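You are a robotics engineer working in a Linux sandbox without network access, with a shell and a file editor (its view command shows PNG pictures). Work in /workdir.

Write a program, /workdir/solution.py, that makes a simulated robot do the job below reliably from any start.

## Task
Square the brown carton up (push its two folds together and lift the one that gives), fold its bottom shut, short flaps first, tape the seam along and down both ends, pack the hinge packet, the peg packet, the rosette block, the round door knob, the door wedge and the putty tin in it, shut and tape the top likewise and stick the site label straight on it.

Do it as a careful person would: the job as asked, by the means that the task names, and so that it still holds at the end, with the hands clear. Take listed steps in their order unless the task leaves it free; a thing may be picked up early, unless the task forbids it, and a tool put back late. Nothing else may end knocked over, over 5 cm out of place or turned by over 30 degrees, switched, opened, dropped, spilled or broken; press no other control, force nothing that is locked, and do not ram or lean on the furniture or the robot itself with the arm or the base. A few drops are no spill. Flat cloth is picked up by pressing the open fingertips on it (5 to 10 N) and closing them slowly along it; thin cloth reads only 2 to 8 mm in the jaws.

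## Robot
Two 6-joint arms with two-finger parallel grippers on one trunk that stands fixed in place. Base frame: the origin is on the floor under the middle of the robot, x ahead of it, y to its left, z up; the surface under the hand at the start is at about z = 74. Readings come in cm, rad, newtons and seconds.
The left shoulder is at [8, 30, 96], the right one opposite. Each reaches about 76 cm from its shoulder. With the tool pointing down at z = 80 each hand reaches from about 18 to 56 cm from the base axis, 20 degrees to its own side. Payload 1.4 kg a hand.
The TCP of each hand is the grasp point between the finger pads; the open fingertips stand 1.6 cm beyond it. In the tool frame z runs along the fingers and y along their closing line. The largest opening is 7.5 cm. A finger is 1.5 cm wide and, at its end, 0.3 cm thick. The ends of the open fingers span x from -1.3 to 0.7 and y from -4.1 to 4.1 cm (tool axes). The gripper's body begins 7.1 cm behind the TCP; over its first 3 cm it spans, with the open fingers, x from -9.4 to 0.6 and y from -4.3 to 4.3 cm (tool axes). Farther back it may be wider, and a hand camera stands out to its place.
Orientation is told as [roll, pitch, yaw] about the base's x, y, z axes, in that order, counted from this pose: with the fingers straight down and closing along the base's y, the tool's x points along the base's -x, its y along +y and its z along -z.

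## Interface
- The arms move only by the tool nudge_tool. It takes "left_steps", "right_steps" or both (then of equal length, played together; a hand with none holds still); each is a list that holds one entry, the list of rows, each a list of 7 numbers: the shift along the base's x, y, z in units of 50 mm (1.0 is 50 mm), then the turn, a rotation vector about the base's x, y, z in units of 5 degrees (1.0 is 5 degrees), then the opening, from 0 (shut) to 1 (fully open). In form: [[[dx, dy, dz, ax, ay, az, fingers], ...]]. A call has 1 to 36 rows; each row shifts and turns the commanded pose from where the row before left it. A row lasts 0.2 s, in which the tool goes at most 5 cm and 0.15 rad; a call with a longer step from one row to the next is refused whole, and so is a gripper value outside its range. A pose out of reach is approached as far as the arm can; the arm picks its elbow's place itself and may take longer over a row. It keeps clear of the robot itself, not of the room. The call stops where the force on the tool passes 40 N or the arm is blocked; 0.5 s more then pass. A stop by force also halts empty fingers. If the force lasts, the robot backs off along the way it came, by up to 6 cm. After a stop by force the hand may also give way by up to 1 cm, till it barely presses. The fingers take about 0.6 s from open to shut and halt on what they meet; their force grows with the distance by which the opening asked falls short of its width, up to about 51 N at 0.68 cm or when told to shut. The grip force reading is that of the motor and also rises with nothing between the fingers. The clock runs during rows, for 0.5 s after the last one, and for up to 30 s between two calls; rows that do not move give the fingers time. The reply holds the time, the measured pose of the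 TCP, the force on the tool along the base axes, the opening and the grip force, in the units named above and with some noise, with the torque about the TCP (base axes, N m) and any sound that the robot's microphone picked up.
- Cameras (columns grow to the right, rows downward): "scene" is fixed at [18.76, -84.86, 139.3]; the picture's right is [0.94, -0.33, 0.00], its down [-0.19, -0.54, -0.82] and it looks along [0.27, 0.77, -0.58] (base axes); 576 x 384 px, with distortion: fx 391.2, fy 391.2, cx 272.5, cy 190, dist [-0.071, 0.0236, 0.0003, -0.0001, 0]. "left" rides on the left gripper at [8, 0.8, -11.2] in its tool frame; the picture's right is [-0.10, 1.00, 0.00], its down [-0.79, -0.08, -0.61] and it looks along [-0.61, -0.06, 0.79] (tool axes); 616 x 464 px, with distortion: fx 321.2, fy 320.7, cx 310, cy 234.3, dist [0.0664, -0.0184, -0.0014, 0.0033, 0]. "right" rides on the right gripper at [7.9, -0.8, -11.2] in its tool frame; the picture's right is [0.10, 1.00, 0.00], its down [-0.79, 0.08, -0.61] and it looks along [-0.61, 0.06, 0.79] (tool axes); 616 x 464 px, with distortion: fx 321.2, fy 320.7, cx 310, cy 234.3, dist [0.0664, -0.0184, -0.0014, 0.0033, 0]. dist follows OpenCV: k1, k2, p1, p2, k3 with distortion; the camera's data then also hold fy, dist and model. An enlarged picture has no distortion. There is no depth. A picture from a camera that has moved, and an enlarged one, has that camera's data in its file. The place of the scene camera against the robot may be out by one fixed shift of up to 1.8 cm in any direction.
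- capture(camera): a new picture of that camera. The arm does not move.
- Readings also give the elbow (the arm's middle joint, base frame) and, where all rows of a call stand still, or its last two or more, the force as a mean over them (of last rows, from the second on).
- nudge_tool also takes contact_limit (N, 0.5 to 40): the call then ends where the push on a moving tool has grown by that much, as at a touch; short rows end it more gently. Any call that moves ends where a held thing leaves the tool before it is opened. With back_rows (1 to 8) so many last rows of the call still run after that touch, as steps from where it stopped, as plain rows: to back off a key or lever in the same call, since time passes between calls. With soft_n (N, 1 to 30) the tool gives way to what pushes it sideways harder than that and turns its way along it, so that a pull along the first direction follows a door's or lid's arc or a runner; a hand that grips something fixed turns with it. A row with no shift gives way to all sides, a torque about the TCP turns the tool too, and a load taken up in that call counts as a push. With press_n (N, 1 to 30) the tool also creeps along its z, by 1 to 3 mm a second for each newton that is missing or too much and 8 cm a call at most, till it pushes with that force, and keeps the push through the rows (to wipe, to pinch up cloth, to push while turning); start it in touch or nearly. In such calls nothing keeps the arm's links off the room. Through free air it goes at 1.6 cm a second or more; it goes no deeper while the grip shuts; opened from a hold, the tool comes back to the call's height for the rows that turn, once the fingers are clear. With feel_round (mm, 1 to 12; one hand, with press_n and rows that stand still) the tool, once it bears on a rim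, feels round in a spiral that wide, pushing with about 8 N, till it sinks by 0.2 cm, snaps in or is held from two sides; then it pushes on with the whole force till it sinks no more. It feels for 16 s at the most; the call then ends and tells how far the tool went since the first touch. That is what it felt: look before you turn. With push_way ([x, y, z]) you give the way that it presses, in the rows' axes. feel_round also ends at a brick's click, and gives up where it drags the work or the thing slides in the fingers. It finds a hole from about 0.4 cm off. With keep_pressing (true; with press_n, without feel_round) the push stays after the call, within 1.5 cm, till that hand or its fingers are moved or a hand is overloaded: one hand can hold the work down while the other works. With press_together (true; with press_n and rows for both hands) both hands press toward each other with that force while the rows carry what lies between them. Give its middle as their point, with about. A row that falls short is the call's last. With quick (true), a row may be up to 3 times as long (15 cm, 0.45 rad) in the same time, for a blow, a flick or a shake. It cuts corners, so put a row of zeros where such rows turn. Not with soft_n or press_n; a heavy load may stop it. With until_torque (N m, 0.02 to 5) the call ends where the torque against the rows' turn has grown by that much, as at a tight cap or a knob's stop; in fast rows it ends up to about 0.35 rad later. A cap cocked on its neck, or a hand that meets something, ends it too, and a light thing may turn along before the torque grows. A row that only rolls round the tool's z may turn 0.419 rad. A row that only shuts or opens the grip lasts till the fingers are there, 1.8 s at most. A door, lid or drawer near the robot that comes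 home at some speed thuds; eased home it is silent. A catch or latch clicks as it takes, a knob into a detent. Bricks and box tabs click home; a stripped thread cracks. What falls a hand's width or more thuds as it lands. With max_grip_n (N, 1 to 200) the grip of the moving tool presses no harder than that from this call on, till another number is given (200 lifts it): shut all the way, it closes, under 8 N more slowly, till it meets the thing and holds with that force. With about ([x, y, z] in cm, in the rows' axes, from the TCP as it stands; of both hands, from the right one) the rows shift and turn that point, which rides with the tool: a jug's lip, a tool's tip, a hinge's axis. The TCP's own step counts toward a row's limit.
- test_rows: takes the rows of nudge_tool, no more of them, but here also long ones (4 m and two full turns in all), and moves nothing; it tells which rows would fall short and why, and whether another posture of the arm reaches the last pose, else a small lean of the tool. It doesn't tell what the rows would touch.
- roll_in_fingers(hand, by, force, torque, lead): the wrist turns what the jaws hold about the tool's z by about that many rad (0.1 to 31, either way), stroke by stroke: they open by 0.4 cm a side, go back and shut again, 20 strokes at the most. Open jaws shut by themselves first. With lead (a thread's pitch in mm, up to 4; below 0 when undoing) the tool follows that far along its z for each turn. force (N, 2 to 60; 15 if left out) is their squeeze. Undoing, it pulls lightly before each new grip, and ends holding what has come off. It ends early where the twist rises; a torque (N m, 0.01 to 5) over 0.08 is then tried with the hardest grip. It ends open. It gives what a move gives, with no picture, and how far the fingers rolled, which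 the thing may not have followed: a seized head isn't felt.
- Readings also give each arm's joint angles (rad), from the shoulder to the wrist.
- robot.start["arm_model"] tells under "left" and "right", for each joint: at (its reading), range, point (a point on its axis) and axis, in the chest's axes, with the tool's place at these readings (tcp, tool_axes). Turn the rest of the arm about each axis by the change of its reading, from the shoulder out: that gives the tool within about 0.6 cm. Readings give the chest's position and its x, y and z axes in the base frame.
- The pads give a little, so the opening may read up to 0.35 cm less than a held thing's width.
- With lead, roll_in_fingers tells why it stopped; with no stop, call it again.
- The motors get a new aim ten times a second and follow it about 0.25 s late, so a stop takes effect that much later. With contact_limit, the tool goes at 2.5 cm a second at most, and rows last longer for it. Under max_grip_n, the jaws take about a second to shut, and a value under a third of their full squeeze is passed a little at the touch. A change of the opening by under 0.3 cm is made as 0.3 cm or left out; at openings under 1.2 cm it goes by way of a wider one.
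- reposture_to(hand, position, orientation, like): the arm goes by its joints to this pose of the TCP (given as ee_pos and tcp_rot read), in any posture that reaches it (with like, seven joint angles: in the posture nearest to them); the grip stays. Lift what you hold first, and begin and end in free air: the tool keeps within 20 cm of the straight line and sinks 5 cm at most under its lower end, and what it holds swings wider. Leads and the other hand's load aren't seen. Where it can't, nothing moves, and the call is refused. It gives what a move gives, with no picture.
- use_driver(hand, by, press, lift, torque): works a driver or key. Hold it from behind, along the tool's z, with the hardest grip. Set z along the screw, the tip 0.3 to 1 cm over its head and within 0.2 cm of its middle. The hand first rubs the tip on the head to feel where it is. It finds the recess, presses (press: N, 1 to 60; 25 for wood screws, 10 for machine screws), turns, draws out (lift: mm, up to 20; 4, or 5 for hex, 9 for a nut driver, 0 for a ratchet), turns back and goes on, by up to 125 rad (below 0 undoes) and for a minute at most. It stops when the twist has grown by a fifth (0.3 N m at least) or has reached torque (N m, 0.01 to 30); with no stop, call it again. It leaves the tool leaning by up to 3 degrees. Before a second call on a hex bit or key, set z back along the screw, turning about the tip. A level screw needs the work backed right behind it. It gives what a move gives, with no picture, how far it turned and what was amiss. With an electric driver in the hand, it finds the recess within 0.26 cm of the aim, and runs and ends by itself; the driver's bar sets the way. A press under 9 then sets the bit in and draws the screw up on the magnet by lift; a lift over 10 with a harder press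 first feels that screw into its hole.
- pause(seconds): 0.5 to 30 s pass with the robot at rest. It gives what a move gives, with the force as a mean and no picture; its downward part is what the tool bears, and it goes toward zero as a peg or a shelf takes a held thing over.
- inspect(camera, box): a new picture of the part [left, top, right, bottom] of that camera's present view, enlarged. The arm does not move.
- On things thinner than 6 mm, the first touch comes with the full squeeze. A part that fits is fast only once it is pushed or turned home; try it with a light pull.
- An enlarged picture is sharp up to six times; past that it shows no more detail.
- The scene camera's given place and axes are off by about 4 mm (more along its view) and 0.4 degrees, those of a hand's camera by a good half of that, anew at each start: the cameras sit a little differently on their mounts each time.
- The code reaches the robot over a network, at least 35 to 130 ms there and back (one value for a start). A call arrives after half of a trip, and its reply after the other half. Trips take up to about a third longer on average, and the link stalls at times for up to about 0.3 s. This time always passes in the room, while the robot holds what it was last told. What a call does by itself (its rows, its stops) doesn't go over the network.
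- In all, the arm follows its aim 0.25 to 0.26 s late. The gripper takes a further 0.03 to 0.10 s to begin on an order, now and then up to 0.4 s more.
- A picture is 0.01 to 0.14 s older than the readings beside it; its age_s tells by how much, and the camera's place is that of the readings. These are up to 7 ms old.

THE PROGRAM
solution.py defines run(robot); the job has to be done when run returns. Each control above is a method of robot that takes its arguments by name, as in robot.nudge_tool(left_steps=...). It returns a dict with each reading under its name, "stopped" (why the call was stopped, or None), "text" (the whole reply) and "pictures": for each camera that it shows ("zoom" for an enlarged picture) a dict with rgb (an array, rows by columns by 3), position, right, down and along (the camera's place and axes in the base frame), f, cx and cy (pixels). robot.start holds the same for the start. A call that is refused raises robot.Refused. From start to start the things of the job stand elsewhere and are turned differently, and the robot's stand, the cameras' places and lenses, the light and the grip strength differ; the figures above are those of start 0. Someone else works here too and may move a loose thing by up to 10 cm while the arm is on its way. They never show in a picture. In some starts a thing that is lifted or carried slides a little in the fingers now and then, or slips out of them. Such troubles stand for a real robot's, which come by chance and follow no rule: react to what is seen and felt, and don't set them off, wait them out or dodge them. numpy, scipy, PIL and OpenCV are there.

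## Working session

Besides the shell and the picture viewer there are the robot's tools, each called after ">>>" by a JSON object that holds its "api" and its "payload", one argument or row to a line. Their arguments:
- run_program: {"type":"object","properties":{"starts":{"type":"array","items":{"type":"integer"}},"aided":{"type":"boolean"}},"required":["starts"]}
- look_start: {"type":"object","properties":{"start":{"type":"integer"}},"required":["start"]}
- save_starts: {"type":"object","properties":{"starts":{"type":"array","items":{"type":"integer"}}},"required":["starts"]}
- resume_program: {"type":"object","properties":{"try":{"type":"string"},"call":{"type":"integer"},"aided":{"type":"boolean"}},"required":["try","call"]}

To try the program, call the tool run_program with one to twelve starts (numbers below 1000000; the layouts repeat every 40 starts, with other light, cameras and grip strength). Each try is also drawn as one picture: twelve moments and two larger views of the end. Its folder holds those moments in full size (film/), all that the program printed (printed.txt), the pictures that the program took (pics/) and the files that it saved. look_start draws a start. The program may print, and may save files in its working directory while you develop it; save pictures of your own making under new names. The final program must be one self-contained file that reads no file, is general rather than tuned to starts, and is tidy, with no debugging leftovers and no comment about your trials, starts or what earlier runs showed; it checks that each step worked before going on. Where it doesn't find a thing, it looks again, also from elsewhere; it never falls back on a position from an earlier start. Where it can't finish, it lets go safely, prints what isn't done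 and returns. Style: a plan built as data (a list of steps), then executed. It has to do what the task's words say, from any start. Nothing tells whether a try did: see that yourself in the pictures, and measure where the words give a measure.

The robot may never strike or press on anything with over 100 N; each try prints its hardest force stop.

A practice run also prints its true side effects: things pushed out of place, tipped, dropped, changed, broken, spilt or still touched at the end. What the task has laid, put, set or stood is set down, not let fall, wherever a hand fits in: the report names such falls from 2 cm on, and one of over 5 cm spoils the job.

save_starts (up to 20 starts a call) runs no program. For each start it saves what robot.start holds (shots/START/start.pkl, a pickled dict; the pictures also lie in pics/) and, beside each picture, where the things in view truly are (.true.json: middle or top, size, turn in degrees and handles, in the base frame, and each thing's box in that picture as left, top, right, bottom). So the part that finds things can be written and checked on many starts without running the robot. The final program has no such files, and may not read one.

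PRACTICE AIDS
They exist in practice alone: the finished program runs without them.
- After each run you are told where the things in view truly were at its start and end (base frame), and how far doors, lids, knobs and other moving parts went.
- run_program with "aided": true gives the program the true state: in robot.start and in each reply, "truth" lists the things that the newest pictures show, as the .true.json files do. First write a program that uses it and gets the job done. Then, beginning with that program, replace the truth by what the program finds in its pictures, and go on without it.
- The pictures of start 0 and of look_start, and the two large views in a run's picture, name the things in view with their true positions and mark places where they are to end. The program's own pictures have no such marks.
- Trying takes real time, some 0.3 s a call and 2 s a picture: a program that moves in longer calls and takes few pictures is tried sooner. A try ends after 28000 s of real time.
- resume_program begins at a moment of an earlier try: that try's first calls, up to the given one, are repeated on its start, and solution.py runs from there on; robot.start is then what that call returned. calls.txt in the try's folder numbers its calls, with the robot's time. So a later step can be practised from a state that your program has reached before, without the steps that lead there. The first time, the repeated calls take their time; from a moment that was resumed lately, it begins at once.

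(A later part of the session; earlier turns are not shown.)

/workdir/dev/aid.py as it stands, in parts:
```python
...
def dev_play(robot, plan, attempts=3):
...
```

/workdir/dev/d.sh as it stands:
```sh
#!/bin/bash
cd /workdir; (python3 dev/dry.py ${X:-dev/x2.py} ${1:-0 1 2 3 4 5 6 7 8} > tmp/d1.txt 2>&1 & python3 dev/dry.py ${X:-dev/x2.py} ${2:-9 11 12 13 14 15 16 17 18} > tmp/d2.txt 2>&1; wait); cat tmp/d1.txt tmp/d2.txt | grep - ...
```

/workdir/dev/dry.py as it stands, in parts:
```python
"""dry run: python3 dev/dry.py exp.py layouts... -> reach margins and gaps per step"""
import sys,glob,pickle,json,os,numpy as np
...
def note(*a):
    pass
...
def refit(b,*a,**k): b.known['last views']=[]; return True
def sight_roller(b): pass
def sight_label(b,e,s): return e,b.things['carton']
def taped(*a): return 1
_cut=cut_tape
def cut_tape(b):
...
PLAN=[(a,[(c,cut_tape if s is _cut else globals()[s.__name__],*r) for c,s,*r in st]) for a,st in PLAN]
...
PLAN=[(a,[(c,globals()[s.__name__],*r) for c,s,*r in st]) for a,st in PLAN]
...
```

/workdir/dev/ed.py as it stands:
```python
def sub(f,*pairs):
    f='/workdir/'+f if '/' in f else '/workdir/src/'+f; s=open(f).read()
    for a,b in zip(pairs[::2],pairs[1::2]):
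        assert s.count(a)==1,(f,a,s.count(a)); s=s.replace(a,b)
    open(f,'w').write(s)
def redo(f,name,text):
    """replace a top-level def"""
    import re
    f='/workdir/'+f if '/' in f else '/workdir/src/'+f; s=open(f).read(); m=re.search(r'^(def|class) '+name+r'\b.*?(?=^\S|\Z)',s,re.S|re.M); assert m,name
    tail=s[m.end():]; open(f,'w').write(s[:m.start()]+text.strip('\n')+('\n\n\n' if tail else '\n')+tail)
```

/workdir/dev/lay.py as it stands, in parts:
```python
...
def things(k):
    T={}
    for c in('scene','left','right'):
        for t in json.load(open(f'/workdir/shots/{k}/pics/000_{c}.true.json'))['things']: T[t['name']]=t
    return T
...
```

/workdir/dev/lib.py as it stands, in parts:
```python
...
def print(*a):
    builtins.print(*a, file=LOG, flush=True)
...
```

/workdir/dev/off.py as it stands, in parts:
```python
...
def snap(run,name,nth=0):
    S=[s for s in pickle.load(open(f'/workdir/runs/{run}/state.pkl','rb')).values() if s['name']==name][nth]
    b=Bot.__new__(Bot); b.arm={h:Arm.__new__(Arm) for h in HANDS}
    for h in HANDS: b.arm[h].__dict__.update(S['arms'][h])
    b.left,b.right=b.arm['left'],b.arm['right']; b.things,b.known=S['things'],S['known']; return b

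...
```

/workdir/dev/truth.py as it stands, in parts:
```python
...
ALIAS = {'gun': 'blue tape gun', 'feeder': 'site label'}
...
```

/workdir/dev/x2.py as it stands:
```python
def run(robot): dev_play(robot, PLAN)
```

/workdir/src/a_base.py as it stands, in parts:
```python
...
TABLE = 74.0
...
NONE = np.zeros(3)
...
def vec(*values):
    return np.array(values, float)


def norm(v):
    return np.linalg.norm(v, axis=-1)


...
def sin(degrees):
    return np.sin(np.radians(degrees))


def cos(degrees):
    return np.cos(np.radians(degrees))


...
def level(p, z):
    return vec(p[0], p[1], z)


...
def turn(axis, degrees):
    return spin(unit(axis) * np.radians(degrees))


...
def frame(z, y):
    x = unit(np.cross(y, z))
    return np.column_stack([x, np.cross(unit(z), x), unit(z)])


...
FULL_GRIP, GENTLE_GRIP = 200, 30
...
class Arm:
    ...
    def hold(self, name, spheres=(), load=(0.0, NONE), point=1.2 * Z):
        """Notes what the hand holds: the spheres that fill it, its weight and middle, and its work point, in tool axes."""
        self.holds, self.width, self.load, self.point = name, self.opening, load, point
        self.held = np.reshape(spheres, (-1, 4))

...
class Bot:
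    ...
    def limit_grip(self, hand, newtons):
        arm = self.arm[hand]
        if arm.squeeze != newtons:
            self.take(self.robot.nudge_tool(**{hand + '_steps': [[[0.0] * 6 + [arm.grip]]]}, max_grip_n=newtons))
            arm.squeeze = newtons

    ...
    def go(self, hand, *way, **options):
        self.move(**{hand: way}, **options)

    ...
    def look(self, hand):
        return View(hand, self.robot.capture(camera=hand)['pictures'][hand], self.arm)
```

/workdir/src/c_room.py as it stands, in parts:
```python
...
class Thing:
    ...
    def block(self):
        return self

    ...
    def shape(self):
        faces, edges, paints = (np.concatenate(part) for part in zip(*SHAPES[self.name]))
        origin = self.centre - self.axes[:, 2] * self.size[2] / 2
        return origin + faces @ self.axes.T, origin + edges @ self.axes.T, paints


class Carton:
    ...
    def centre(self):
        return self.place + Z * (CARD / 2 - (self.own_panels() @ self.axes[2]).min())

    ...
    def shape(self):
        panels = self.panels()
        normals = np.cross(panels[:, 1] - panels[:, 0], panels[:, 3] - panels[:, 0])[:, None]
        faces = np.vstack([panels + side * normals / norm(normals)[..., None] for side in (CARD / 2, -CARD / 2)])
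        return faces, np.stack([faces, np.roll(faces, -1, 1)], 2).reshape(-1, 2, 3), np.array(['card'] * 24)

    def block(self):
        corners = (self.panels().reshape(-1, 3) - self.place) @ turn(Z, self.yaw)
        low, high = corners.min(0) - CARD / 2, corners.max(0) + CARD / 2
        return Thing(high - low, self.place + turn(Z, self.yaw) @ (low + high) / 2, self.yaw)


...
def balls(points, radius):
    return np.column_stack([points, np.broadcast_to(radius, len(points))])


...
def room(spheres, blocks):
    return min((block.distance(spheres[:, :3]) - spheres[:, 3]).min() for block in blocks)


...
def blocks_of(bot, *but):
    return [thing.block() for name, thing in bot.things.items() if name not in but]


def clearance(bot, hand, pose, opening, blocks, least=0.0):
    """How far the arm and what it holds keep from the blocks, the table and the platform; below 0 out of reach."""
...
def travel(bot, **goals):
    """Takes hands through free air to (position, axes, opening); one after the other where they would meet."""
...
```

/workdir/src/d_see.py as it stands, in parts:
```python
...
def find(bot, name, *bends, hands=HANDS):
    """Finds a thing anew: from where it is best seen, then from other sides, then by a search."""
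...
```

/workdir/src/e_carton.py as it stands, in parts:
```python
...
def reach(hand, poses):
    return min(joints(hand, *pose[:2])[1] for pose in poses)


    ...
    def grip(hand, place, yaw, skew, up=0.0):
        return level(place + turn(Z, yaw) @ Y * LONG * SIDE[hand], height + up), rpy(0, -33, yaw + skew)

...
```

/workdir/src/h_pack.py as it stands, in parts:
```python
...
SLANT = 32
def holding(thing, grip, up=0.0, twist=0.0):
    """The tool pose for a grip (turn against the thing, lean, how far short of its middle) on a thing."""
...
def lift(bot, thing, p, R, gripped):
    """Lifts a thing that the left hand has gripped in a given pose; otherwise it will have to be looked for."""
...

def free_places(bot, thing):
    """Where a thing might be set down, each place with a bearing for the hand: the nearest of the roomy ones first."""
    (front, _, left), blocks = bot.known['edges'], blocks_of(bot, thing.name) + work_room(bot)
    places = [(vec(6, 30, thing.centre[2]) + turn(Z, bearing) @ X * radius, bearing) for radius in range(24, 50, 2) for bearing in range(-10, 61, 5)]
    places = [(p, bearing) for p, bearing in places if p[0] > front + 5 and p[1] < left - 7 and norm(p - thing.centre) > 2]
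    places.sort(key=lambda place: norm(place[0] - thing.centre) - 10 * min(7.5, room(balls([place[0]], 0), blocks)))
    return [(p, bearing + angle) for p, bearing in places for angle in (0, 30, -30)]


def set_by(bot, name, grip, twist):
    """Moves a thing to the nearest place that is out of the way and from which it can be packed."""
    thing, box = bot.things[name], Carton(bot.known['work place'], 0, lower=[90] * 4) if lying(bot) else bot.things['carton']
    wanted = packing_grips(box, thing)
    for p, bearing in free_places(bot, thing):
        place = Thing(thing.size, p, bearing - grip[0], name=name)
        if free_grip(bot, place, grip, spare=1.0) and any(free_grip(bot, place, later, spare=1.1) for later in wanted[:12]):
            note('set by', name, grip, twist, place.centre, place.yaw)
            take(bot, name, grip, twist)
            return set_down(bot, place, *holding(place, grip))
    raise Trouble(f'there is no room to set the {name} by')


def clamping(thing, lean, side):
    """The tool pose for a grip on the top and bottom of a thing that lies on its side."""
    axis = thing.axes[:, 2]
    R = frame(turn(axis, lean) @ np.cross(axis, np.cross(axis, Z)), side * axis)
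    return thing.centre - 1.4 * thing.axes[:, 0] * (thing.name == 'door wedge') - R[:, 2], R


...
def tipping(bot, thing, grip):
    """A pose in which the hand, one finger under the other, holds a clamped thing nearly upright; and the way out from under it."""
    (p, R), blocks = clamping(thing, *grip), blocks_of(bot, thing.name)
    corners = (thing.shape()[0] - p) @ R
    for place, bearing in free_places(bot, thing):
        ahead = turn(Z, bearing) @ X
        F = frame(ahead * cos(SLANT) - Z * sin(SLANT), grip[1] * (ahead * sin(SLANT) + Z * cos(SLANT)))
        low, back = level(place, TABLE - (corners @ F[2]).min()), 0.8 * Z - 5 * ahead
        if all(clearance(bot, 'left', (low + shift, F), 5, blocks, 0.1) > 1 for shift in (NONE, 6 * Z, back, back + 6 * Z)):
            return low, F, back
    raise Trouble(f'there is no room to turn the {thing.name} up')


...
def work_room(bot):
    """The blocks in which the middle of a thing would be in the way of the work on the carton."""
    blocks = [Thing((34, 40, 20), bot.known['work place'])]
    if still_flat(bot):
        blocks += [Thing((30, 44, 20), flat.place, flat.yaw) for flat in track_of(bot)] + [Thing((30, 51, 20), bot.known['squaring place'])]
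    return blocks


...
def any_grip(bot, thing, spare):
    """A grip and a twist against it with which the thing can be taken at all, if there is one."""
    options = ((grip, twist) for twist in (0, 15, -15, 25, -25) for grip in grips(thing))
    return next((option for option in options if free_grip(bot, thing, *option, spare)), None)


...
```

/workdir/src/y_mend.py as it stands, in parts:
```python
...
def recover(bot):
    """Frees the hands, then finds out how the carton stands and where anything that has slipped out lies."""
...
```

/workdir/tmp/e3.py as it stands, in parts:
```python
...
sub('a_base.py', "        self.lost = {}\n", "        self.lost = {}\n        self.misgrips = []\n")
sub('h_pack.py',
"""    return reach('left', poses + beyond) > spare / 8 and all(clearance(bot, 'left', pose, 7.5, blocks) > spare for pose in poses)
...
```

```bash
cd /workdir; cat > tmp/k4.py <<'E'
import sys; sys.path.insert(0,'dev')
from off import *
b=snap('117_start81','pack_one'); box=b.things['carton']; print(box.place, b.known['edges']); b.left.hold(None)
for side in (1,-1):
  print('side',side)
  for radius in range(30,66,4):
    row=''
    for bearing in range(-20,61,10):
        cell=''
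        for angle in (-60,-30,0,30,60):
            ahead=turn(Z,bearing+angle)@X
            F=frame(ahead*cos(SLANT)-Z*sin(SLANT),side*(ahead*sin(SLANT)+Z*cos(SLANT)))
            low,back=vec(6,30,77)+turn(Z,bearing)@X*radius,0.8*Z-5*ahead
            r=reach('left',[(low+s,F) for s in (NONE,6*Z,back,back+6*Z)])
            c=min(clearance(b,'left',(low+s,F),5,[box.block()],0.1) for s in (NONE,6*Z,back,back+6*Z))
            cell+='.' if r<0.1 else 'x' if c<1 else 'O'
        row+=cell+' '
    print(radius,row)
E
timeout 100 python3 tmp/k4.py
```

```text
[44.29  0.15 74.  ] (33.20000000000002, -63.19999999999982, 61.20000000000195)
side 1
30 ...xx ...xx ...xx ...xx ...xO ...xO ...xO ...xO ...xx 
34 ...xx ...xx ...Ox ...Ox ...OO ...OO ...xO ...xO ...xO 
38 ...xx ...xx ...xx ...Ox ...OO ...OO ...OO ...OO ...OO 
42 ..xxx ..Oxx ..Oxx ..OOx ..OOO ..OOO ..OOO ..xOO ..xOO 
46 ..xxx ..xxx ..Oxx ..OOO ..OOO ..OOO ..OOO ..OOO ..xOO 
50 ..xxx ..xxx ..Oxx ..OOO ..OOO ..OOO ..OOO ..OOO ..OOO 
54 ..xxx ..xxx ..Oxx ..OOO ..OOO ..OOO ..OOO ..OOO ..OOO 
58 ..xx. ..xx. ..Ox. ..OO. ..OO. ..OO. ..OO. ..OO. ..OO. 
62 ..xx. ..xx. ..OO. ..OO. ..OO. ..OO. ..OO. ..OO. ..OO. 
side -1
30 Ox... Ox... Ox... Ox... xx... xx... xx... xx... xx... 
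34 OO... OO... OO... OO... OO... xO... Ox... Ox... Ox... 
38 OO... OO... OO... OO... OO... OO... OO... Ox... OO... 
42 xxx.. OOO.. OOO.. OOO.. OOO.. OOx.. OOx.. OOx.. OOx.. 
46 xxx.. OOO.. OOO.. OOO.. OOO.. OOO.. OOx.. OOx.. OOO.. 
50 xxx.. OOx.. OOO.. OOO.. OOO.. OOO.. OOO.. OOO.. OOO.. 
54 Oxx.. OOx.. OOO.. OOO.. OOO.. OOO.. OOO.. OOO.. OOO.. 
58 .xx.. .Ox.. .OO.. .OO.. .OO.. .OO.. .OO.. .OO.. .OO.. 
62 .xx.. .Ox.. .OO.. .OO.. .OO.. .OO.. .OO.. .OO.. .OO.. 
```

```bash
cd /workdir; cat > tmp/e5.py <<'E'
import sys; sys.path.insert(0,'dev')
from ed import *
redo('h_pack.py','free_places','''def free_places(bot, thing, farthest, angles):
    """Where a thing might be set down, each place with bearings for the hand: the nearest of the roomy ones first."""
    (front, _, left), blocks = bot.known['edges'], blocks_of(bot, thing.name) + work_room(bot)
    places = [(vec(6, 30, thing.centre[2]) + turn(Z, bearing) @ X * radius, bearing)
              for radius in range(24, farthest + 1, 2) for bearing in range(-10, 61, 5)]
    places = [(p, bearing) for p, bearing in places if p[0] > front + 5 and p[1] < left - 7 and norm(p - thing.centre) > 2]
    places.sort(key=lambda place: norm(place[0] - thing.centre) - 10 * min(7.5, room(balls([place[0]], 0), blocks)))
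    return [(p, bearing + angle) for p, bearing in places for angle in angles]
''')
sub('h_pack.py', "    for p, bearing in free_places(bot, thing):", "    for p, bearing in free_places(bot, thing, 48, (0, 30, -30)):",
"    for place, bearing in free_places(bot, thing):", "    for place, bearing in free_places(bot, thing, 54, grip[1] * vec(10, 35, 60)):",
"""        if all(clearance(bot, 'left', (low + shift, F), 5, blocks, 0.1) > 1 for shift in (NONE, 6 * Z, back, back + 6 * Z)):
""", """        poses = [(low + shift, F) for shift in (NONE, 6 * Z, back, back + 6 * Z)]
        if room(balls([place], 5), blocks) > 0 and all(clearance(bot, 'left', pose, 5, blocks, 0.1) > 1 for pose in poses):
""",
"(thing.name == 'door wedge') - R[:, 2], R", "(thing.name == 'door wedge') - 1.2 * R[:, 2], R")
sub('dev/dry.py', "def sight_roller(b): pass\n", "def sight_roller(b): pass\n_lift=lift\ndef lift(b,t,p,R,ok): b.left.opening=t.size[1]; _lift(b,t,p,R,True)\n")
E
python3 tmp/e5.py
cat > dev/x9.py <<'E'
def told(bot, name):
    P = bot.robot; P.capture(camera='scene'); t = P.truth.get(ALIAS.get(name, name))
    note('TOLD', name, '' if t['name'] in P.fresh else 'STALE', {k: v for k, v in t.items() if k not in ('name', 'size')})
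def topple(bot, name):
    if name in bot.known.setdefault('toppled', []): return
    bot.known['toppled'].append(name)
    chance = np.random.default_rng(int(bot.robot.t * 1000))
    thing = find(bot, name, hands=['left']); grip = any_grip(bot, thing, 0.5)
    if not grip: return note('no grip', name)
    up = {'door wedge': 0.8, 'peg packet': 1.4}.get(name, 0.5)
    p, R = holding(thing, grip[0], up); corners = (thing.shape()[0] - p) @ R
    for side in chance.permutation([1, -1]):
      places = free_places(bot, thing, 50, side * vec(10, 35, 60))[:90]
      for i in chance.permutation(len(places)):
        place, bearing = places[i]; ahead = turn(Z, bearing) @ X
        F = frame(ahead * cos(10) - Z * sin(10), side * (ahead * sin(10) + Z * cos(10)))
        low, back = level(place, TABLE + 1.2 - (corners @ F[2]).min()), -9 * ahead
        if room(balls([place], 7), blocks_of(bot, name)) > 0 and all(clearance(bot, 'left', (low + shift, F), 6, blocks_of(bot, name), 0.1) > 0.5 for shift in (NONE, 6 * Z, back, back + 6 * Z)): break
      else: continue
      break
    else: return note('no place', name)
    travel(bot, left=(*holding(thing, grip[0], 6, grip[1]), 1)); bot.limit_grip('left', GENTLE_GRIP)
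    bot.go('left', holding(thing, grip[0], up, grip[1]), step=1, settle=2); bot.go('left', (None, None, 0), rest=4)
    lift(bot, thing, *holding(thing, grip[0], up, grip[1]), bot.left.opening > 3)
    travel(bot, left=(low + 6 * Z, F, 0)); bot.go('left', (low,), step=1, settle=1); bot.left.hold(None)
    bot.go('left', (None, None, min(1, bot.left.opening / 7.5 + 0.2)), rest=3); bot.go('left', (low + back,), step=4.9, rest=2); bot.go('left', (low + back + 6 * Z,))
    bot.look('left'); told(bot, name); bot.lost[name] = low; recover(bot)
K = [i for i, (aim, _) in enumerate(PLAN) if aim.startswith('pack')][0]
def run(robot): dev_play(robot, PLAN[:K] + [(n, [(always, topple, n)]) for n in ['door wedge', 'rosette block']] + PLAN[K:], 4)
E
X=dev/x2.py N=20 timeout 500 dev/d.sh "1 3" "5 9"; dev/b.sh dev/x9.py
```

```text
  5 lay_tape: feeder 0.5 r [ 40. -25.  98.] Lroll:2
```

>>> {"api": "run_program", "payload": {
  "starts": [120,122,124,127,128,131,135,139],
  "aided": true
}}

```text
start 120: the program ran to its end; ended at 1439 s after 766 calls; force stops 0; side effects: none; picture: runs/119_start120/film.png
truly, at the start (base frame, cm): brown carton middle [43.5, 4.0, 74.2], turned -90.0 degrees; hinge packet middle [35.1, 28.1, 75.4], turned -179.0 degrees; brown carton inside top [39.0, 4.0, 82.8], turned -90.0 degrees; peg packet middle [32.9, 41.0, 75.7], turned -21.0 degrees; rosette block middle [62.6, 12.4, 75.2], turned -23.0 degrees; round door knob middle [46.6, 30.4, 75.9], turned 103.0 degrees; door wedge middle [59.4, 23.2, 75.5], turned -88.0 degrees; putty tin middle [63.4, 35.5, 75.7], turned -34.0 degrees; site label middle [42.0, -50.0, 81.5], turned -90.0 degrees; brown carton back bottom flap middle [34.1, -13.0, 75.2], turned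 to 0.0 degrees (shut 90.0, open 0.0); brown carton front bottom flap middle [34.1, 4.0, 74.2], turned to 0.0 degrees (shut 90.0, open 0.0); brown carton left bottom flap middle [34.5, 7.5, 74.9], turned to 0.0 degrees (shut 90.0, open 0.0); brown carton back wall middle [43.5, -13.0, 75.2], turned to 178.0 degrees (shut 90.0, open 0.0); brown carton left wall middle [43.5, 7.5, 74.9], turned to 2.0 degrees (shut 90.0, open 0.0); brown carton left top flap middle [52.5, 7.5, 74.9], turned to 0.0 degrees (shut 90.0, open 0.0); brown carton back top flap middle [52.9, -13.0, 75.2], turned to 0.0 degrees (shut 90.0, open 0.0)
truly, at the end (base frame, cm): brown carton middle [51.4, -5.1, 79.2], turned -90.0 degrees; site label middle [38.4, -5.5, 84.5], turned 1.0 degrees; label feeder middle [44.6, -50.0, 77.7], turned -90.0 degrees; blue tape gun middle [45.6, -36.2, 76.9], turned 8.0 degrees; brown carton right wall middle [42.7, -17.4, 79.2], turned to 88.8 degrees (shut 90.0, open 0.0); brown carton right top flap middle [42.7, -13.1, 83.8], turned to 91.8 degrees (shut 90.0, open 0.0); brown carton back top flap middle [38.4, -5.4, 84.3], turned to 90.1 degrees (shut 90.0, open 0.0); brown carton right bottom flap middle [42.7, -13.1, 74.5], turned to 89.7 degrees (shut 90.0, open 0.0); brown carton back wall middle [34.1, -5.4, 79.2], turned to 91.2 degrees (shut 90.0, open 0.0); brown carton front top flap middle [47.1, -5.1, 84.3], turned to 90.0 degrees (shut 90.0, open 0.0)
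truly, parts that move: brown carton back bottom flap turns from 90 (shut) to 0 (open) degrees: 0 at the start, -2.1 to 90.4 on the way, 90 at the end; brown carton front bottom flap turns from 90 (shut) to 0 (open) degrees: 0 at the start, -0.1 to 90.4 on the way, 90 at the end; brown carton left bottom flap turns from 90 (shut) to 0 (open) degrees: 0 at the start, -1.5 to 163.6 on the way, 89.7 at the end; brown carton back wall turns from 90 (shut) to 0 (open) degrees: 178 at the start, 45 to 178 on the way, 91.2 at the end; brown carton left wall turns from 90 (shut) to 0 (open) degrees: 2 at the start, 2 to 129.9 on the way, 88.8 at the end; brown carton left top flap turns from 90 (shut) to 0 (open) degrees: 0 at the start, 0 to 140.7 on the way, 90.2 at the end; brown carton back top flap turns from 90 (shut) to 0 (open) degrees: 0 at the start, -1 to 90.4 on the way, 90.1 at the end; brown carton front top flap turns from 90 (shut) to 0 (open) degrees: 0 at the start, 0 to 90.3 on the way, 90 at the end

start 122: the program ran to its end; ended at 721 s after 296 calls; force stops 0; side effects: site carton back top is still touched; picture: runs/119_start122/film.png
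truly, at the start (base frame, cm): brown carton middle [53.5, 19.0, 74.2], turned -90.0 degrees; hinge packet middle [52.1, 36.5, 75.4], turned 106.0 degrees; brown carton inside top [49.0, 19.0, 82.8], turned -90.0 degrees; peg packet middle [42.1, 55.2, 75.7], turned -74.0 degrees; rosette block middle [42.2, 45.8, 75.2], turned -142.0 degrees; round door knob middle [61.7, 38.0, 75.9], turned 159.0 degrees; door wedge middle [55.3, 54.9, 75.5], turned -142.0 degrees; putty tin middle [71.7, 48.9, 75.7], turned 26.0 degrees; site label middle [52.0, -35.0, 81.5], turned -90.0 degrees; brown carton back bottom flap middle [44.1, 2.0, 75.2], turned to 0.0 degrees (shut 90.0, open 0.0); brown carton right bottom flap middle [44.5, -1.5, 74.5], turned to -0.0 degrees (shut 90.0, open 0.0); brown carton left bottom flap middle [44.5, 22.5, 74.9], turned to 0.0 degrees (shut 90.0, open 0.0); brown carton front bottom flap middle [44.1, 19.0, 74.2], turned to 0.0 degrees (shut 90.0, open 0.0); brown carton back wall middle [53.5, 2.0, 75.2], turned to 178.0 degrees (shut 90.0, open 0.0); brown carton left wall middle [53.5, 22.5, 74.9], turned to 2.0 degrees (shut 90.0, open 0.0); brown carton left top flap middle [62.5, 22.5, 74.9], turned to 0.0 degrees (shut 90.0, open 0.0)
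truly, at the end (base frame, cm): brown carton middle [37.0, -1.7, 76.0], turned 90.0 degrees; hinge packet middle [52.1, 36.5, 75.4], turned 106.0 degrees; brown carton inside top [35.8, -1.7, 85.6], turned 90.0 degrees; peg packet middle [42.1, 55.2, 75.7], turned -74.0 degrees; rosette block middle [42.2, 45.8, 75.2], turned -142.0 degrees; round door knob middle [61.7, 38.0, 75.9], turned 159.0 degrees; door wedge middle [55.3, 54.9, 75.5], turned -142.0 degrees; putty tin middle [71.7, 48.9, 75.7], turned 26.0 degrees; site label middle [52.0, -35.0, 81.5], turned -90.0 degrees; brown carton back wall middle [27.2, -1.0, 90.2], turned to 92.2 degrees (shut 90.0, open 0.0); brown carton back bottom flap middle [33.8, -1.0, 89.6], turned to 89.1 degrees (shut 90.0, open 0.0); brown carton left bottom flap middle [35.9, -9.2, 85.6], turned to 91.8 degrees (shut 90.0, open 0.0); brown carton left wall middle [32.1, -13.5, 83.1], turned to 87.9 degrees (shut 90.0, open 0.0); brown carton back top flap middle [19.5, -1.0, 84.8], turned to 1.7 degrees (shut 90.0, open 0.0); brown carton right wall middle [32.1, 10.8, 83.1], turned to 87.9 degrees (shut 90.0, open 0.0); brown carton right bottom flap middle [35.6, 6.5, 85.7], turned to 93.5 degrees (shut 90.0, open 0.0)
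truly, parts that move: brown carton back bottom flap turns from 90 (shut) to 0 (open) degrees: 0 at the start, -4.5 to 90.5 on the way, 89.1 at the end; brown carton right bottom flap turns from 90 (shut) to 0 (open) degrees: -0 at the start, -1.4 to 164.8 on the way, 93.5 at the end; brown carton left bottom flap turns from 90 (shut) to 0 (open) degrees: 0 at the start, -0.7 to 162.2 on the way, 91.8 at the end; brown carton front bottom flap turns from 90 (shut) to 0 (open) degrees: 0 at the start, -1 to 90.4 on the way, 89.8 at the end; brown carton back wall turns from 90 (shut) to 0 (open) degrees: 178 at the start, 45 to 178 on the way, 92.2 at the end; brown carton left wall turns from 90 (shut) to 0 (open) degrees: 2 at the start, 2 to 131 on the way, 87.9 at the end; brown carton left top flap turns from 90 (shut) to 0 (open) degrees: 0 at the start, 0 to 0 on the way, 0 at the end; brown carton front top flap turns from 90 (shut) to 0 (open) degrees: 0 at the start, 0 to 1.2 on the way, 1.2 at the end
Trying again to turn the carton over: the carton is not found.
Trying again to turn the carton over: the carton is not found.
Trying again to turn the carton over: the carton is not found.

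start 124: the program ran to its end; ended at 1487 s after 767 calls; force stops 0; side effects: none; picture: runs/119_start124/film.png
truly, at the start (base frame, cm): brown carton middle [43.5, 9.0, 74.2], turned -90.0 degrees; hinge packet middle [33.0, 27.0, 75.4], turned -2.0 degrees; brown carton inside top [39.0, 9.0, 82.8], turned -90.0 degrees; peg packet middle [54.7, 45.6, 75.7], turned 99.0 degrees; rosette block middle [44.4, 44.9, 75.2], turned 128.0 degrees; round door knob middle [63.0, 40.1, 75.9], turned -90.0 degrees; door wedge middle [30.7, 42.6, 75.5], turned 96.0 degrees; putty tin middle [61.6, 13.4, 75.7], turned -26.0 degrees; site label middle [42.0, -45.0, 81.5], turned -90.0 degrees; label feeder middle [44.6, -45.0, 77.7], turned -90.0 degrees; blue tape gun middle [45.9, -30.3, 76.9], turned 5.0 degrees; brown carton right bottom flap middle [34.5, -11.5, 74.5], turned to -0.0 degrees (shut 90.0, open 0.0); brown carton right wall middle [43.5, -11.5, 74.5], turned to 2.0 degrees (shut 90.0, open 0.0); brown carton back bottom flap middle [34.1, -8.0, 75.2], turned to 0.0 degrees (shut 90.0, open 0.0); brown carton back wall middle [43.5, -8.0, 75.2], turned to 178.0 degrees (shut 90.0, open 0.0); brown carton back top flap middle [52.9, -8.0, 75.2], turned to 0.0 degrees (shut 90.0, open 0.0)
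truly, at the end (base frame, cm): brown carton middle [50.6, -6.6, 79.2], turned -95.0 degrees; site label middle [37.2, -5.4, 84.5], turned -3.0 degrees; label feeder middle [44.6, -45.0, 77.7], turned -90.0 degrees; brown carton right wall middle [40.9, -18.2, 79.2], turned to 88.7 degrees (shut 90.0, open 0.0); blue tape gun middle [46.5, -30.2, 76.9], turned 9.0 degrees; brown carton right top flap middle [41.2, -13.9, 83.7], turned to 92.6 degrees (shut 90.0, open 0.0); brown carton back top flap middle [37.6, -5.8, 84.3], turned to 90.1 degrees (shut 90.0, open 0.0); brown carton back wall middle [33.3, -5.5, 79.2], turned to 91.3 degrees (shut 90.0, open 0.0); brown carton left wall middle [43.0, 6.1, 79.2], turned to 88.7 degrees (shut 90.0, open 0.0); brown carton front top flap middle [46.3, -6.2, 84.3], turned to 90.0 degrees (shut 90.0, open 0.0); brown carton left top flap middle [42.7, 1.8, 83.9], turned to 89.8 degrees (shut 90.0, open 0.0)
truly, parts that move: brown carton right bottom flap turns from 90 (shut) to 0 (open) degrees: -0 at the start, -1.2 to 163.5 on the way, 89.7 at the end; brown carton right wall turns from 90 (shut) to 0 (open) degrees: 2 at the start, 2 to 135 on the way, 88.7 at the end; brown carton back bottom flap turns from 90 (shut) to 0 (open) degrees: 0 at the start, -2.1 to 90.4 on the way, 90 at the end; brown carton back wall turns from 90 (shut) to 0 (open) degrees: 178 at the start, 45 to 178 on the way, 91.3 at the end; brown carton back top flap turns from 90 (shut) to 0 (open) degrees: 0 at the start, -1 to 90.4 on the way, 90.1 at the end; brown carton left bottom flap turns from 90 (shut) to 0 (open) degrees: 0 at the start, -1.5 to 163.4 on the way, 89.7 at the end; brown carton front bottom flap turns from 90 (shut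) to 0 (open) degrees: 0 at the start, -0.4 to 90.4 on the way, 90 at the end; brown carton left wall turns from 90 (shut) to 0 (open) degrees: 2 at the start, 2 to 130.3 on the way, 88.7 at the end

start 127: the program ran to its end; ended at 1560 s after 796 calls; force stops 0; side effects: none; picture: runs/119_start127/film.png
truly, at the start (base frame, cm): brown carton middle [38.5, 24.0, 74.2], turned -90.0 degrees; hinge packet middle [50.3, 41.2, 75.4], turned 5.0 degrees; brown carton inside top [34.0, 24.0, 82.8], turned -90.0 degrees; peg packet middle [27.4, 49.8, 75.7], turned -84.0 degrees; rosette block middle [57.2, 30.5, 75.2], turned 14.0 degrees; round door knob middle [58.5, 55.0, 75.9], turned -109.0 degrees; door wedge middle [28.2, 61.7, 75.5], turned 146.0 degrees; putty tin middle [37.0, 43.8, 75.7], turned 153.0 degrees; site label middle [37.0, -30.0, 81.5], turned -90.0 degrees; brown carton back bottom flap middle [29.1, 7.0, 75.2], turned to 0.0 degrees (shut 90.0, open 0.0); brown carton left bottom flap middle [29.5, 27.5, 74.9], turned to 0.0 degrees (shut 90.0, open 0.0); brown carton back wall middle [38.5, 7.0, 75.2], turned to 178.0 degrees (shut 90.0, open 0.0); brown carton front bottom flap middle [29.1, 24.0, 74.2], turned to 0.0 degrees (shut 90.0, open 0.0); brown carton left wall middle [38.5, 27.5, 74.9], turned to 2.0 degrees (shut 90.0, open 0.0); blue tape gun middle [40.9, -15.3, 76.9], turned 5.0 degrees; brown carton back top flap middle [47.9, 7.0, 75.2], turned to 0.0 degrees (shut 90.0, open 0.0)
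truly, at the end (base frame, cm): brown carton middle [49.8, 7.5, 79.2], turned -96.0 degrees; site label middle [36.6, 8.3, 84.5], turned -3.0 degrees; label feeder middle [39.6, -30.0, 77.7], turned -90.0 degrees; brown carton left wall middle [42.4, 20.4, 79.2], turned to 88.9 degrees (shut 90.0, open 0.0); brown carton left top flap middle [42.0, 16.1, 83.9], turned to 89.9 degrees (shut 90.0, open 0.0); brown carton back top flap middle [36.8, 8.6, 84.3], turned to 90.1 degrees (shut 90.0, open 0.0); blue tape gun middle [41.7, -14.7, 76.9], turned 5.0 degrees; brown carton back wall middle [32.5, 9.0, 79.2], turned to 91.1 degrees (shut 90.0, open 0.0); brown carton front top flap middle [45.5, 7.9, 84.3], turned to 90.1 degrees (shut 90.0, open 0.0); brown carton right wall middle [39.8, -3.9, 79.2], turned to 88.9 degrees (shut 90.0, open 0.0)
truly, parts that move: brown carton back bottom flap turns from 90 (shut) to 0 (open) degrees: 0 at the start, -2.7 to 90.5 on the way, 90 at the end; brown carton left bottom flap turns from 90 (shut) to 0 (open) degrees: 0 at the start, -1.4 to 162.3 on the way, 89.8 at the end; brown carton back wall turns from 90 (shut) to 0 (open) degrees: 178 at the start, 45 to 178 on the way, 91.1 at the end; brown carton front bottom flap turns from 90 (shut) to 0 (open) degrees: 0 at the start, -0.4 to 90.5 on the way, 90 at the end; brown carton left wall turns from 90 (shut) to 0 (open) degrees: 2 at the start, 2 to 131.9 on the way, 88.9 at the end; brown carton back top flap turns from 90 (shut) to 0 (open) degrees: 0 at the start, -1 to 90.4 on the way, 90.1 at the end; brown carton left top flap turns from 90 (shut) to 0 (open) degrees: 0 at the start, 0 to 140.7 on the way, 89.9 at the end; brown carton front top flap turns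 from 90 (shut) to 0 (open) degrees: 0 at the start, -0.3 to 90.4 on the way, 90.1 at the end

start 128: the program ran to its end; ended at 1314 s after 679 calls; force stops 0; side effects: none; picture: runs/119_start128/film.png
truly, at the start (base frame, cm): brown carton middle [41.5, 6.5, 74.2], turned -67.0 degrees; hinge packet middle [42.3, 50.1, 75.4], turned 174.0 degrees; brown carton inside top [37.3, 4.8, 82.8], turned -67.0 degrees; peg packet middle [66.0, 43.5, 75.7], turned 177.0 degrees; rosette block middle [69.8, 20.3, 75.2], turned -83.0 degrees; round door knob middle [39.8, 28.2, 75.9], turned -7.0 degrees; door wedge middle [56.5, 23.7, 75.5], turned 175.0 degrees; putty tin middle [52.8, 35.5, 75.7], turned 32.0 degrees; site label middle [47.9, -48.7, 81.5], turned -82.0 degrees; brown carton front bottom flap middle [32.8, 2.9, 74.2], turned to 0.0 degrees (shut 90.0, open 0.0); brown carton left bottom flap middle [31.8, 6.3, 74.9], turned to 0.0 degrees (shut 90.0, open 0.0); brown carton back bottom flap middle [39.4, -12.8, 75.2], turned to 0.0 degrees (shut 90.0, open 0.0); brown carton left wall middle [40.1, 9.8, 74.9], turned to 2.0 degrees (shut 90.0, open 0.0); brown carton back wall middle [48.0, -9.1, 75.2], turned to 178.0 degrees (shut 90.0, open 0.0); brown carton left top flap middle [48.4, 13.2, 74.9], turned to 0.0 degrees (shut 90.0, open 0.0); brown carton front top flap middle [50.1, 10.2, 74.2], turned to 0.0 degrees (shut 90.0, open 0.0)
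truly, at the end (base frame, cm): brown carton middle [51.3, -4.4, 79.2], turned -90.0 degrees; site label middle [38.1, -3.7, 84.5], turned 2.0 degrees; label feeder middle [50.4, -48.3, 77.7], turned -82.0 degrees; brown carton right wall middle [42.5, -16.7, 79.2], turned to 89.0 degrees (shut 90.0, open 0.0); brown carton right top flap middle [42.5, -12.4, 83.8], turned to 91.4 degrees (shut 90.0, open 0.0); brown carton back top flap middle [38.2, -4.6, 84.3], turned to 90.1 degrees (shut 90.0, open 0.0); brown carton right bottom flap middle [42.5, -12.4, 74.5], turned to 89.7 degrees (shut 90.0, open 0.0); blue tape gun middle [56.1, -28.0, 76.9], turned 17.0 degrees; brown carton back wall middle [33.9, -4.6, 79.2], turned to 91.0 degrees (shut 90.0, open 0.0); brown carton front top flap middle [47.0, -4.4, 84.3], turned to 90.1 degrees (shut 90.0, open 0.0)
truly, parts that move: brown carton front bottom flap turns from 90 (shut) to 0 (open) degrees: 0 at the start, -0.1 to 90.5 on the way, 90 at the end; brown carton left bottom flap turns from 90 (shut) to 0 (open) degrees: 0 at the start, 0 to 163.4 on the way, 89.7 at the end; brown carton back bottom flap turns from 90 (shut) to 0 (open) degrees: 0 at the start, -2.2 to 90.5 on the way, 90 at the end; brown carton left wall turns from 90 (shut) to 0 (open) degrees: 2 at the start, 2 to 130.4 on the way, 89 at the end; brown carton back wall turns from 90 (shut) to 0 (open) degrees: 178 at the start, 45 to 178 on the way, 91 at the end; brown carton left top flap turns from 90 (shut) to 0 (open) degrees: 0 at the start, -1.5 to 140.7 on the way, 90.1 at the end; brown carton front top flap turns from 90 (shut) to 0 (open) degrees: 0 at the start, -0.1 to 90.3 on the way, 90.1 at the end; brown carton back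 top flap turns from 90 (shut) to 0 (open) degrees: 0 at the start, -0.8 to 90.4 on the way, 90.1 at the end

start 131: the program ran to its end; ended at 1351 s after 660 calls; force stops 0; side effects: none; picture: runs/119_start131/film.png
truly, at the start (base frame, cm): brown carton middle [51.2, 20.5, 74.2], turned -100.0 degrees; hinge packet middle [40.1, 39.3, 75.4], turned 23.0 degrees; brown carton inside top [46.8, 21.3, 82.8], turned -100.0 degrees; peg packet middle [43.7, 54.0, 75.7], turned 103.0 degrees; rosette block middle [52.8, 38.5, 75.2], turned 99.0 degrees; round door knob middle [51.9, 47.8, 75.9], turned 76.0 degrees; door wedge middle [66.9, 41.5, 75.5], turned 0.0 degrees; putty tin middle [67.4, 51.9, 75.7], turned 117.0 degrees; site label middle [36.6, -39.1, 81.5], turned -82.0 degrees; brown carton back bottom flap middle [39.0, 5.3, 75.2], turned to 0.0 degrees (shut 90.0, open 0.0); brown carton right bottom flap middle [38.8, 1.8, 74.5], turned to -0.0 degrees (shut 90.0, open 0.0); brown carton left bottom flap middle [42.9, 25.5, 74.9], turned to 0.0 degrees (shut 90.0, open 0.0); brown carton right wall middle [47.7, 0.3, 74.5], turned to 2.0 degrees (shut 90.0, open 0.0); brown carton back wall middle [48.3, 3.8, 75.2], turned to 178.0 degrees (shut 90.0, open 0.0); brown carton front bottom flap middle [41.9, 22.1, 74.2], turned to 0.0 degrees (shut 90.0, open 0.0); brown carton left wall middle [51.8, 24.0, 74.9], turned to 2.0 degrees (shut 90.0, open 0.0)
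truly, at the end (base frame, cm): brown carton middle [50.2, 2.9, 79.2], turned -89.0 degrees; site label middle [36.6, -39.1, 81.5], turned -82.0 degrees; brown carton right top flap middle [41.6, -5.4, 83.7], turned to 93.1 degrees (shut 90.0, open 0.0); brown carton right wall middle [41.8, -9.7, 79.2], turned to 88.9 degrees (shut 90.0, open 0.0); brown carton back top flap middle [37.2, 2.3, 84.3], turned to 90.3 degrees (shut 90.0, open 0.0); brown carton front top flap middle [45.9, 2.8, 84.3], turned to 90.1 degrees (shut 90.0, open 0.0); blue tape gun middle [48.9, -16.3, 76.9], turned 12.0 degrees; brown carton left top flap middle [41.5, 10.4, 83.8], turned to 90.9 degrees (shut 90.0, open 0.0); brown carton back wall middle [32.9, 2.2, 79.2], turned to 91.1 degrees (shut 90.0, open 0.0); brown carton left wall middle [41.3, 14.7, 79.2], turned to 88.9 degrees (shut 90.0, open 0.0); label feeder middle [39.2, -38.7, 77.7], turned -82.0 degrees; carton leaflet middle [82.5, -2.7, 87.3], turned -84.0 degrees
truly, parts that move: brown carton back bottom flap turns from 90 (shut) to 0 (open) degrees: 0 at the start, -2.2 to 90.5 on the way, 90 at the end; brown carton right bottom flap turns from 90 (shut) to 0 (open) degrees: -0 at the start, -1.5 to 165.4 on the way, 89.7 at the end; brown carton left bottom flap turns from 90 (shut) to 0 (open) degrees: 0 at the start, -0.3 to 162.7 on the way, 89.7 at the end; brown carton right wall turns from 90 (shut) to 0 (open) degrees: 2 at the start, 2 to 135 on the way, 88.9 at the end; brown carton back wall turns from 90 (shut) to 0 (open) degrees: 178 at the start, 45 to 178 on the way, 91.1 at the end; brown carton front bottom flap turns from 90 (shut) to 0 (open) degrees: 0 at the start, -0.6 to 90.5 on the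 way, 90 at the end; brown carton left wall turns from 90 (shut) to 0 (open) degrees: 2 at the start, 2 to 131.8 on the way, 88.9 at the end; brown carton left top flap turns from 90 (shut) to 0 (open) degrees: 0 at the start, 0 to 140.7 on the way, 90.9 at the end
Trying again to put the tape gun back: the gun has slipped from the fingers.
Trying again to put the tape gun back: the right hand cannot reach [47. -7. 85.].
Trying again to put the tape gun back: the right hand cannot reach [47. -7. 85.].

start 135: the program ran to its end; ended at 1456 s after 720 calls; force stops 0; side effects: none; picture: runs/119_start135/film.png
truly, at the start (base frame, cm): brown carton middle [40.6, 14.6, 74.2], turned -69.0 degrees; hinge packet middle [32.9, 39.8, 75.4], turned 148.0 degrees; peg packet middle [43.1, 53.9, 75.7], turned -153.0 degrees; rosette block middle [45.3, 43.4, 75.2], turned 112.0 degrees; round door knob middle [55.0, 43.0, 75.9], turned -123.0 degrees; door wedge middle [52.0, 33.8, 75.5], turned -19.0 degrees; putty tin middle [56.2, 55.2, 75.7], turned -83.0 degrees; site label middle [47.7, -38.8, 81.5], turned -84.0 degrees; brown carton front bottom flap middle [31.9, 11.1, 74.2], turned to 0.0 degrees (shut 90.0, open 0.0); brown carton left bottom flap middle [30.9, 14.6, 74.9], turned to 0.0 degrees (shut 90.0, open 0.0); brown carton back bottom flap middle [38.0, -4.7, 75.2], turned to 0.0 degrees (shut 90.0, open 0.0); brown carton left wall middle [39.3, 17.8, 74.9], turned to 2.0 degrees (shut 90.0, open 0.0); brown carton back wall middle [46.8, -1.3, 75.2], turned to 178.0 degrees (shut 90.0, open 0.0); brown carton left top flap middle [47.7, 21.1, 74.9], turned to 0.0 degrees (shut 90.0, open 0.0); brown carton front top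 flap middle [49.3, 18.0, 74.2], turned to 0.0 degrees (shut 90.0, open 0.0); brown carton back top flap middle [55.5, 2.1, 75.2], turned to 0.0 degrees (shut 90.0, open 0.0)
truly, at the end (base frame, cm): brown carton middle [50.1, -0.1, 79.2], turned -93.0 degrees; site label middle [37.2, -0.6, 84.5], turned -2.0 degrees; label feeder middle [50.3, -38.5, 77.7], turned -84.0 degrees; brown carton right wall middle [40.8, -12.0, 79.2], turned to 88.8 degrees (shut 90.0, open 0.0); brown carton right top flap middle [41.0, -7.7, 83.7], turned to 93.2 degrees (shut 90.0, open 0.0); brown carton back top flap middle [37.0, 0.2, 84.3], turned to 90.2 degrees (shut 90.0, open 0.0); brown carton back wall middle [32.7, 0.4, 79.2], turned to 91.2 degrees (shut 90.0, open 0.0)
truly, parts that move: brown carton front bottom flap turns from 90 (shut) to 0 (open) degrees: 0 at the start, -0.4 to 90.5 on the way, 90 at the end; brown carton left bottom flap turns from 90 (shut) to 0 (open) degrees: 0 at the start, -0.5 to 162.6 on the way, 89.7 at the end; brown carton back bottom flap turns from 90 (shut) to 0 (open) degrees: 0 at the start, -2.5 to 90.5 on the way, 90 at the end; brown carton left wall turns from 90 (shut) to 0 (open) degrees: 2 at the start, 2 to 131.4 on the way, 88.8 at the end; brown carton back wall turns from 90 (shut) to 0 (open) degrees: 178 at the start, 45 to 178 on the way, 91.2 at the end; brown carton left top flap turns from 90 (shut) to 0 (open) degrees: 0 at the start, 0 to 140.8 on the way, 90.5 at the end; brown carton front top flap turns from 90 (shut) to 0 (open) degrees: 0 at the start, -1.6 to 90.3 on the way, 90.1 at the end; brown carton back top flap turns from 90 (shut) to 0 (open) degrees: 0 at the start, -1 to 90.4 on the way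, 90.2 at the end

start 139: the program ran to its end; ended at 1475 s after 780 calls; force stops 0; side effects: none; picture: runs/119_start139/film.png
truly, at the start (base frame, cm): brown carton middle [41.4, 22.9, 74.2], turned -74.0 degrees; hinge packet middle [36.8, 40.8, 75.4], turned -164.0 degrees; brown carton inside top [37.1, 21.7, 82.8], turned -74.0 degrees; peg packet middle [38.4, 51.5, 75.7], turned 54.0 degrees; rosette block middle [51.0, 45.3, 75.2], turned -136.0 degrees; round door knob middle [60.5, 46.0, 75.9], turned 173.0 degrees; door wedge middle [72.9, 43.6, 75.5], turned 34.0 degrees; putty tin middle [48.1, 59.6, 75.7], turned 142.0 degrees; brown carton back bottom flap middle [36.9, 4.0, 75.2], turned to 0.0 degrees (shut 90.0, open 0.0); brown carton left bottom flap middle [31.8, 23.9, 74.9], turned to 0.0 degrees (shut 90.0, open 0.0); brown carton front bottom flap middle [32.3, 20.4, 74.2], turned to 0.0 degrees (shut 90.0, open 0.0); brown carton back wall middle [45.9, 6.5, 75.2], turned to 178.0 degrees (shut 90.0, open 0.0); brown carton left wall middle [40.4, 26.3, 74.9], turned to 2.0 degrees (shut 90.0, open 0.0); blue tape gun middle [44.1, -18.5, 76.9], turned 7.0 degrees; brown carton left top flap middle [49.1, 28.7, 74.9], turned to 0.0 degrees (shut 90.0, open 0.0); brown carton front top flap middle [50.4, 25.4, 74.2], turned to 0.0 degrees (shut 90.0, open 0.0)
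truly, at the end (base frame, cm): brown carton middle [51.2, 4.9, 79.2], turned -89.0 degrees; site label middle [38.5, 3.9, 84.5], turned 2.0 degrees; label feeder middle [40.6, -38.0, 77.7], turned -76.0 degrees; brown carton left wall middle [42.3, 16.7, 79.2], turned to 88.8 degrees (shut 90.0, open 0.0); brown carton left top flap middle [42.5, 12.4, 83.9], turned to 89.9 degrees (shut 90.0, open 0.0); blue tape gun middle [44.7, -18.7, 76.9], turned 7.0 degrees; brown carton back top flap middle [38.2, 4.2, 84.3], turned to 90.2 degrees (shut 90.0, open 0.0); brown carton right wall middle [42.8, -7.7, 79.2], turned to 88.8 degrees (shut 90.0, open 0.0); brown carton back wall middle [33.9, 4.2, 79.2], turned to 91.2 degrees (shut 90.0, open 0.0); brown carton right top flap middle [42.7, -3.4, 83.6], turned to 93.8 degrees (shut 90.0, open 0.0); brown carton front top flap middle [46.9, 4.8, 84.3], turned to 90.1 degrees (shut 90.0, open 0.0)
truly, parts that move: brown carton back bottom flap turns from 90 (shut) to 0 (open) degrees: 0 at the start, -3.6 to 90.5 on the way, 90 at the end; brown carton left bottom flap turns from 90 (shut) to 0 (open) degrees: 0 at the start, 0 to 162.8 on the way, 89.7 at the end; brown carton front bottom flap turns from 90 (shut) to 0 (open) degrees: 0 at the start, -0.6 to 90.5 on the way, 90 at the end; brown carton back wall turns from 90 (shut) to 0 (open) degrees: 178 at the start, 45 to 178 on the way, 91.2 at the end; brown carton left wall turns from 90 (shut) to 0 (open) degrees: 2 at the start, 2 to 129.9 on the way, 88.8 at the end; brown carton left top flap turns from 90 (shut) to 0 (open) degrees: 0 at the start, 0 to 140.8 on the way, 89.9 at the end; brown carton front top flap turns from 90 (shut) to 0 (open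) degrees: 0 at the start, -0.6 to 90.4 on the way, 90.1 at the end; brown carton back top flap turns from 90 (shut) to 0 (open) degrees: 0 at the start, -1.1 to 90.4 on the way, 90.2 at the end
Trying again to pack thing 5 of 6: the putty tin has slipped from the fingers.
```

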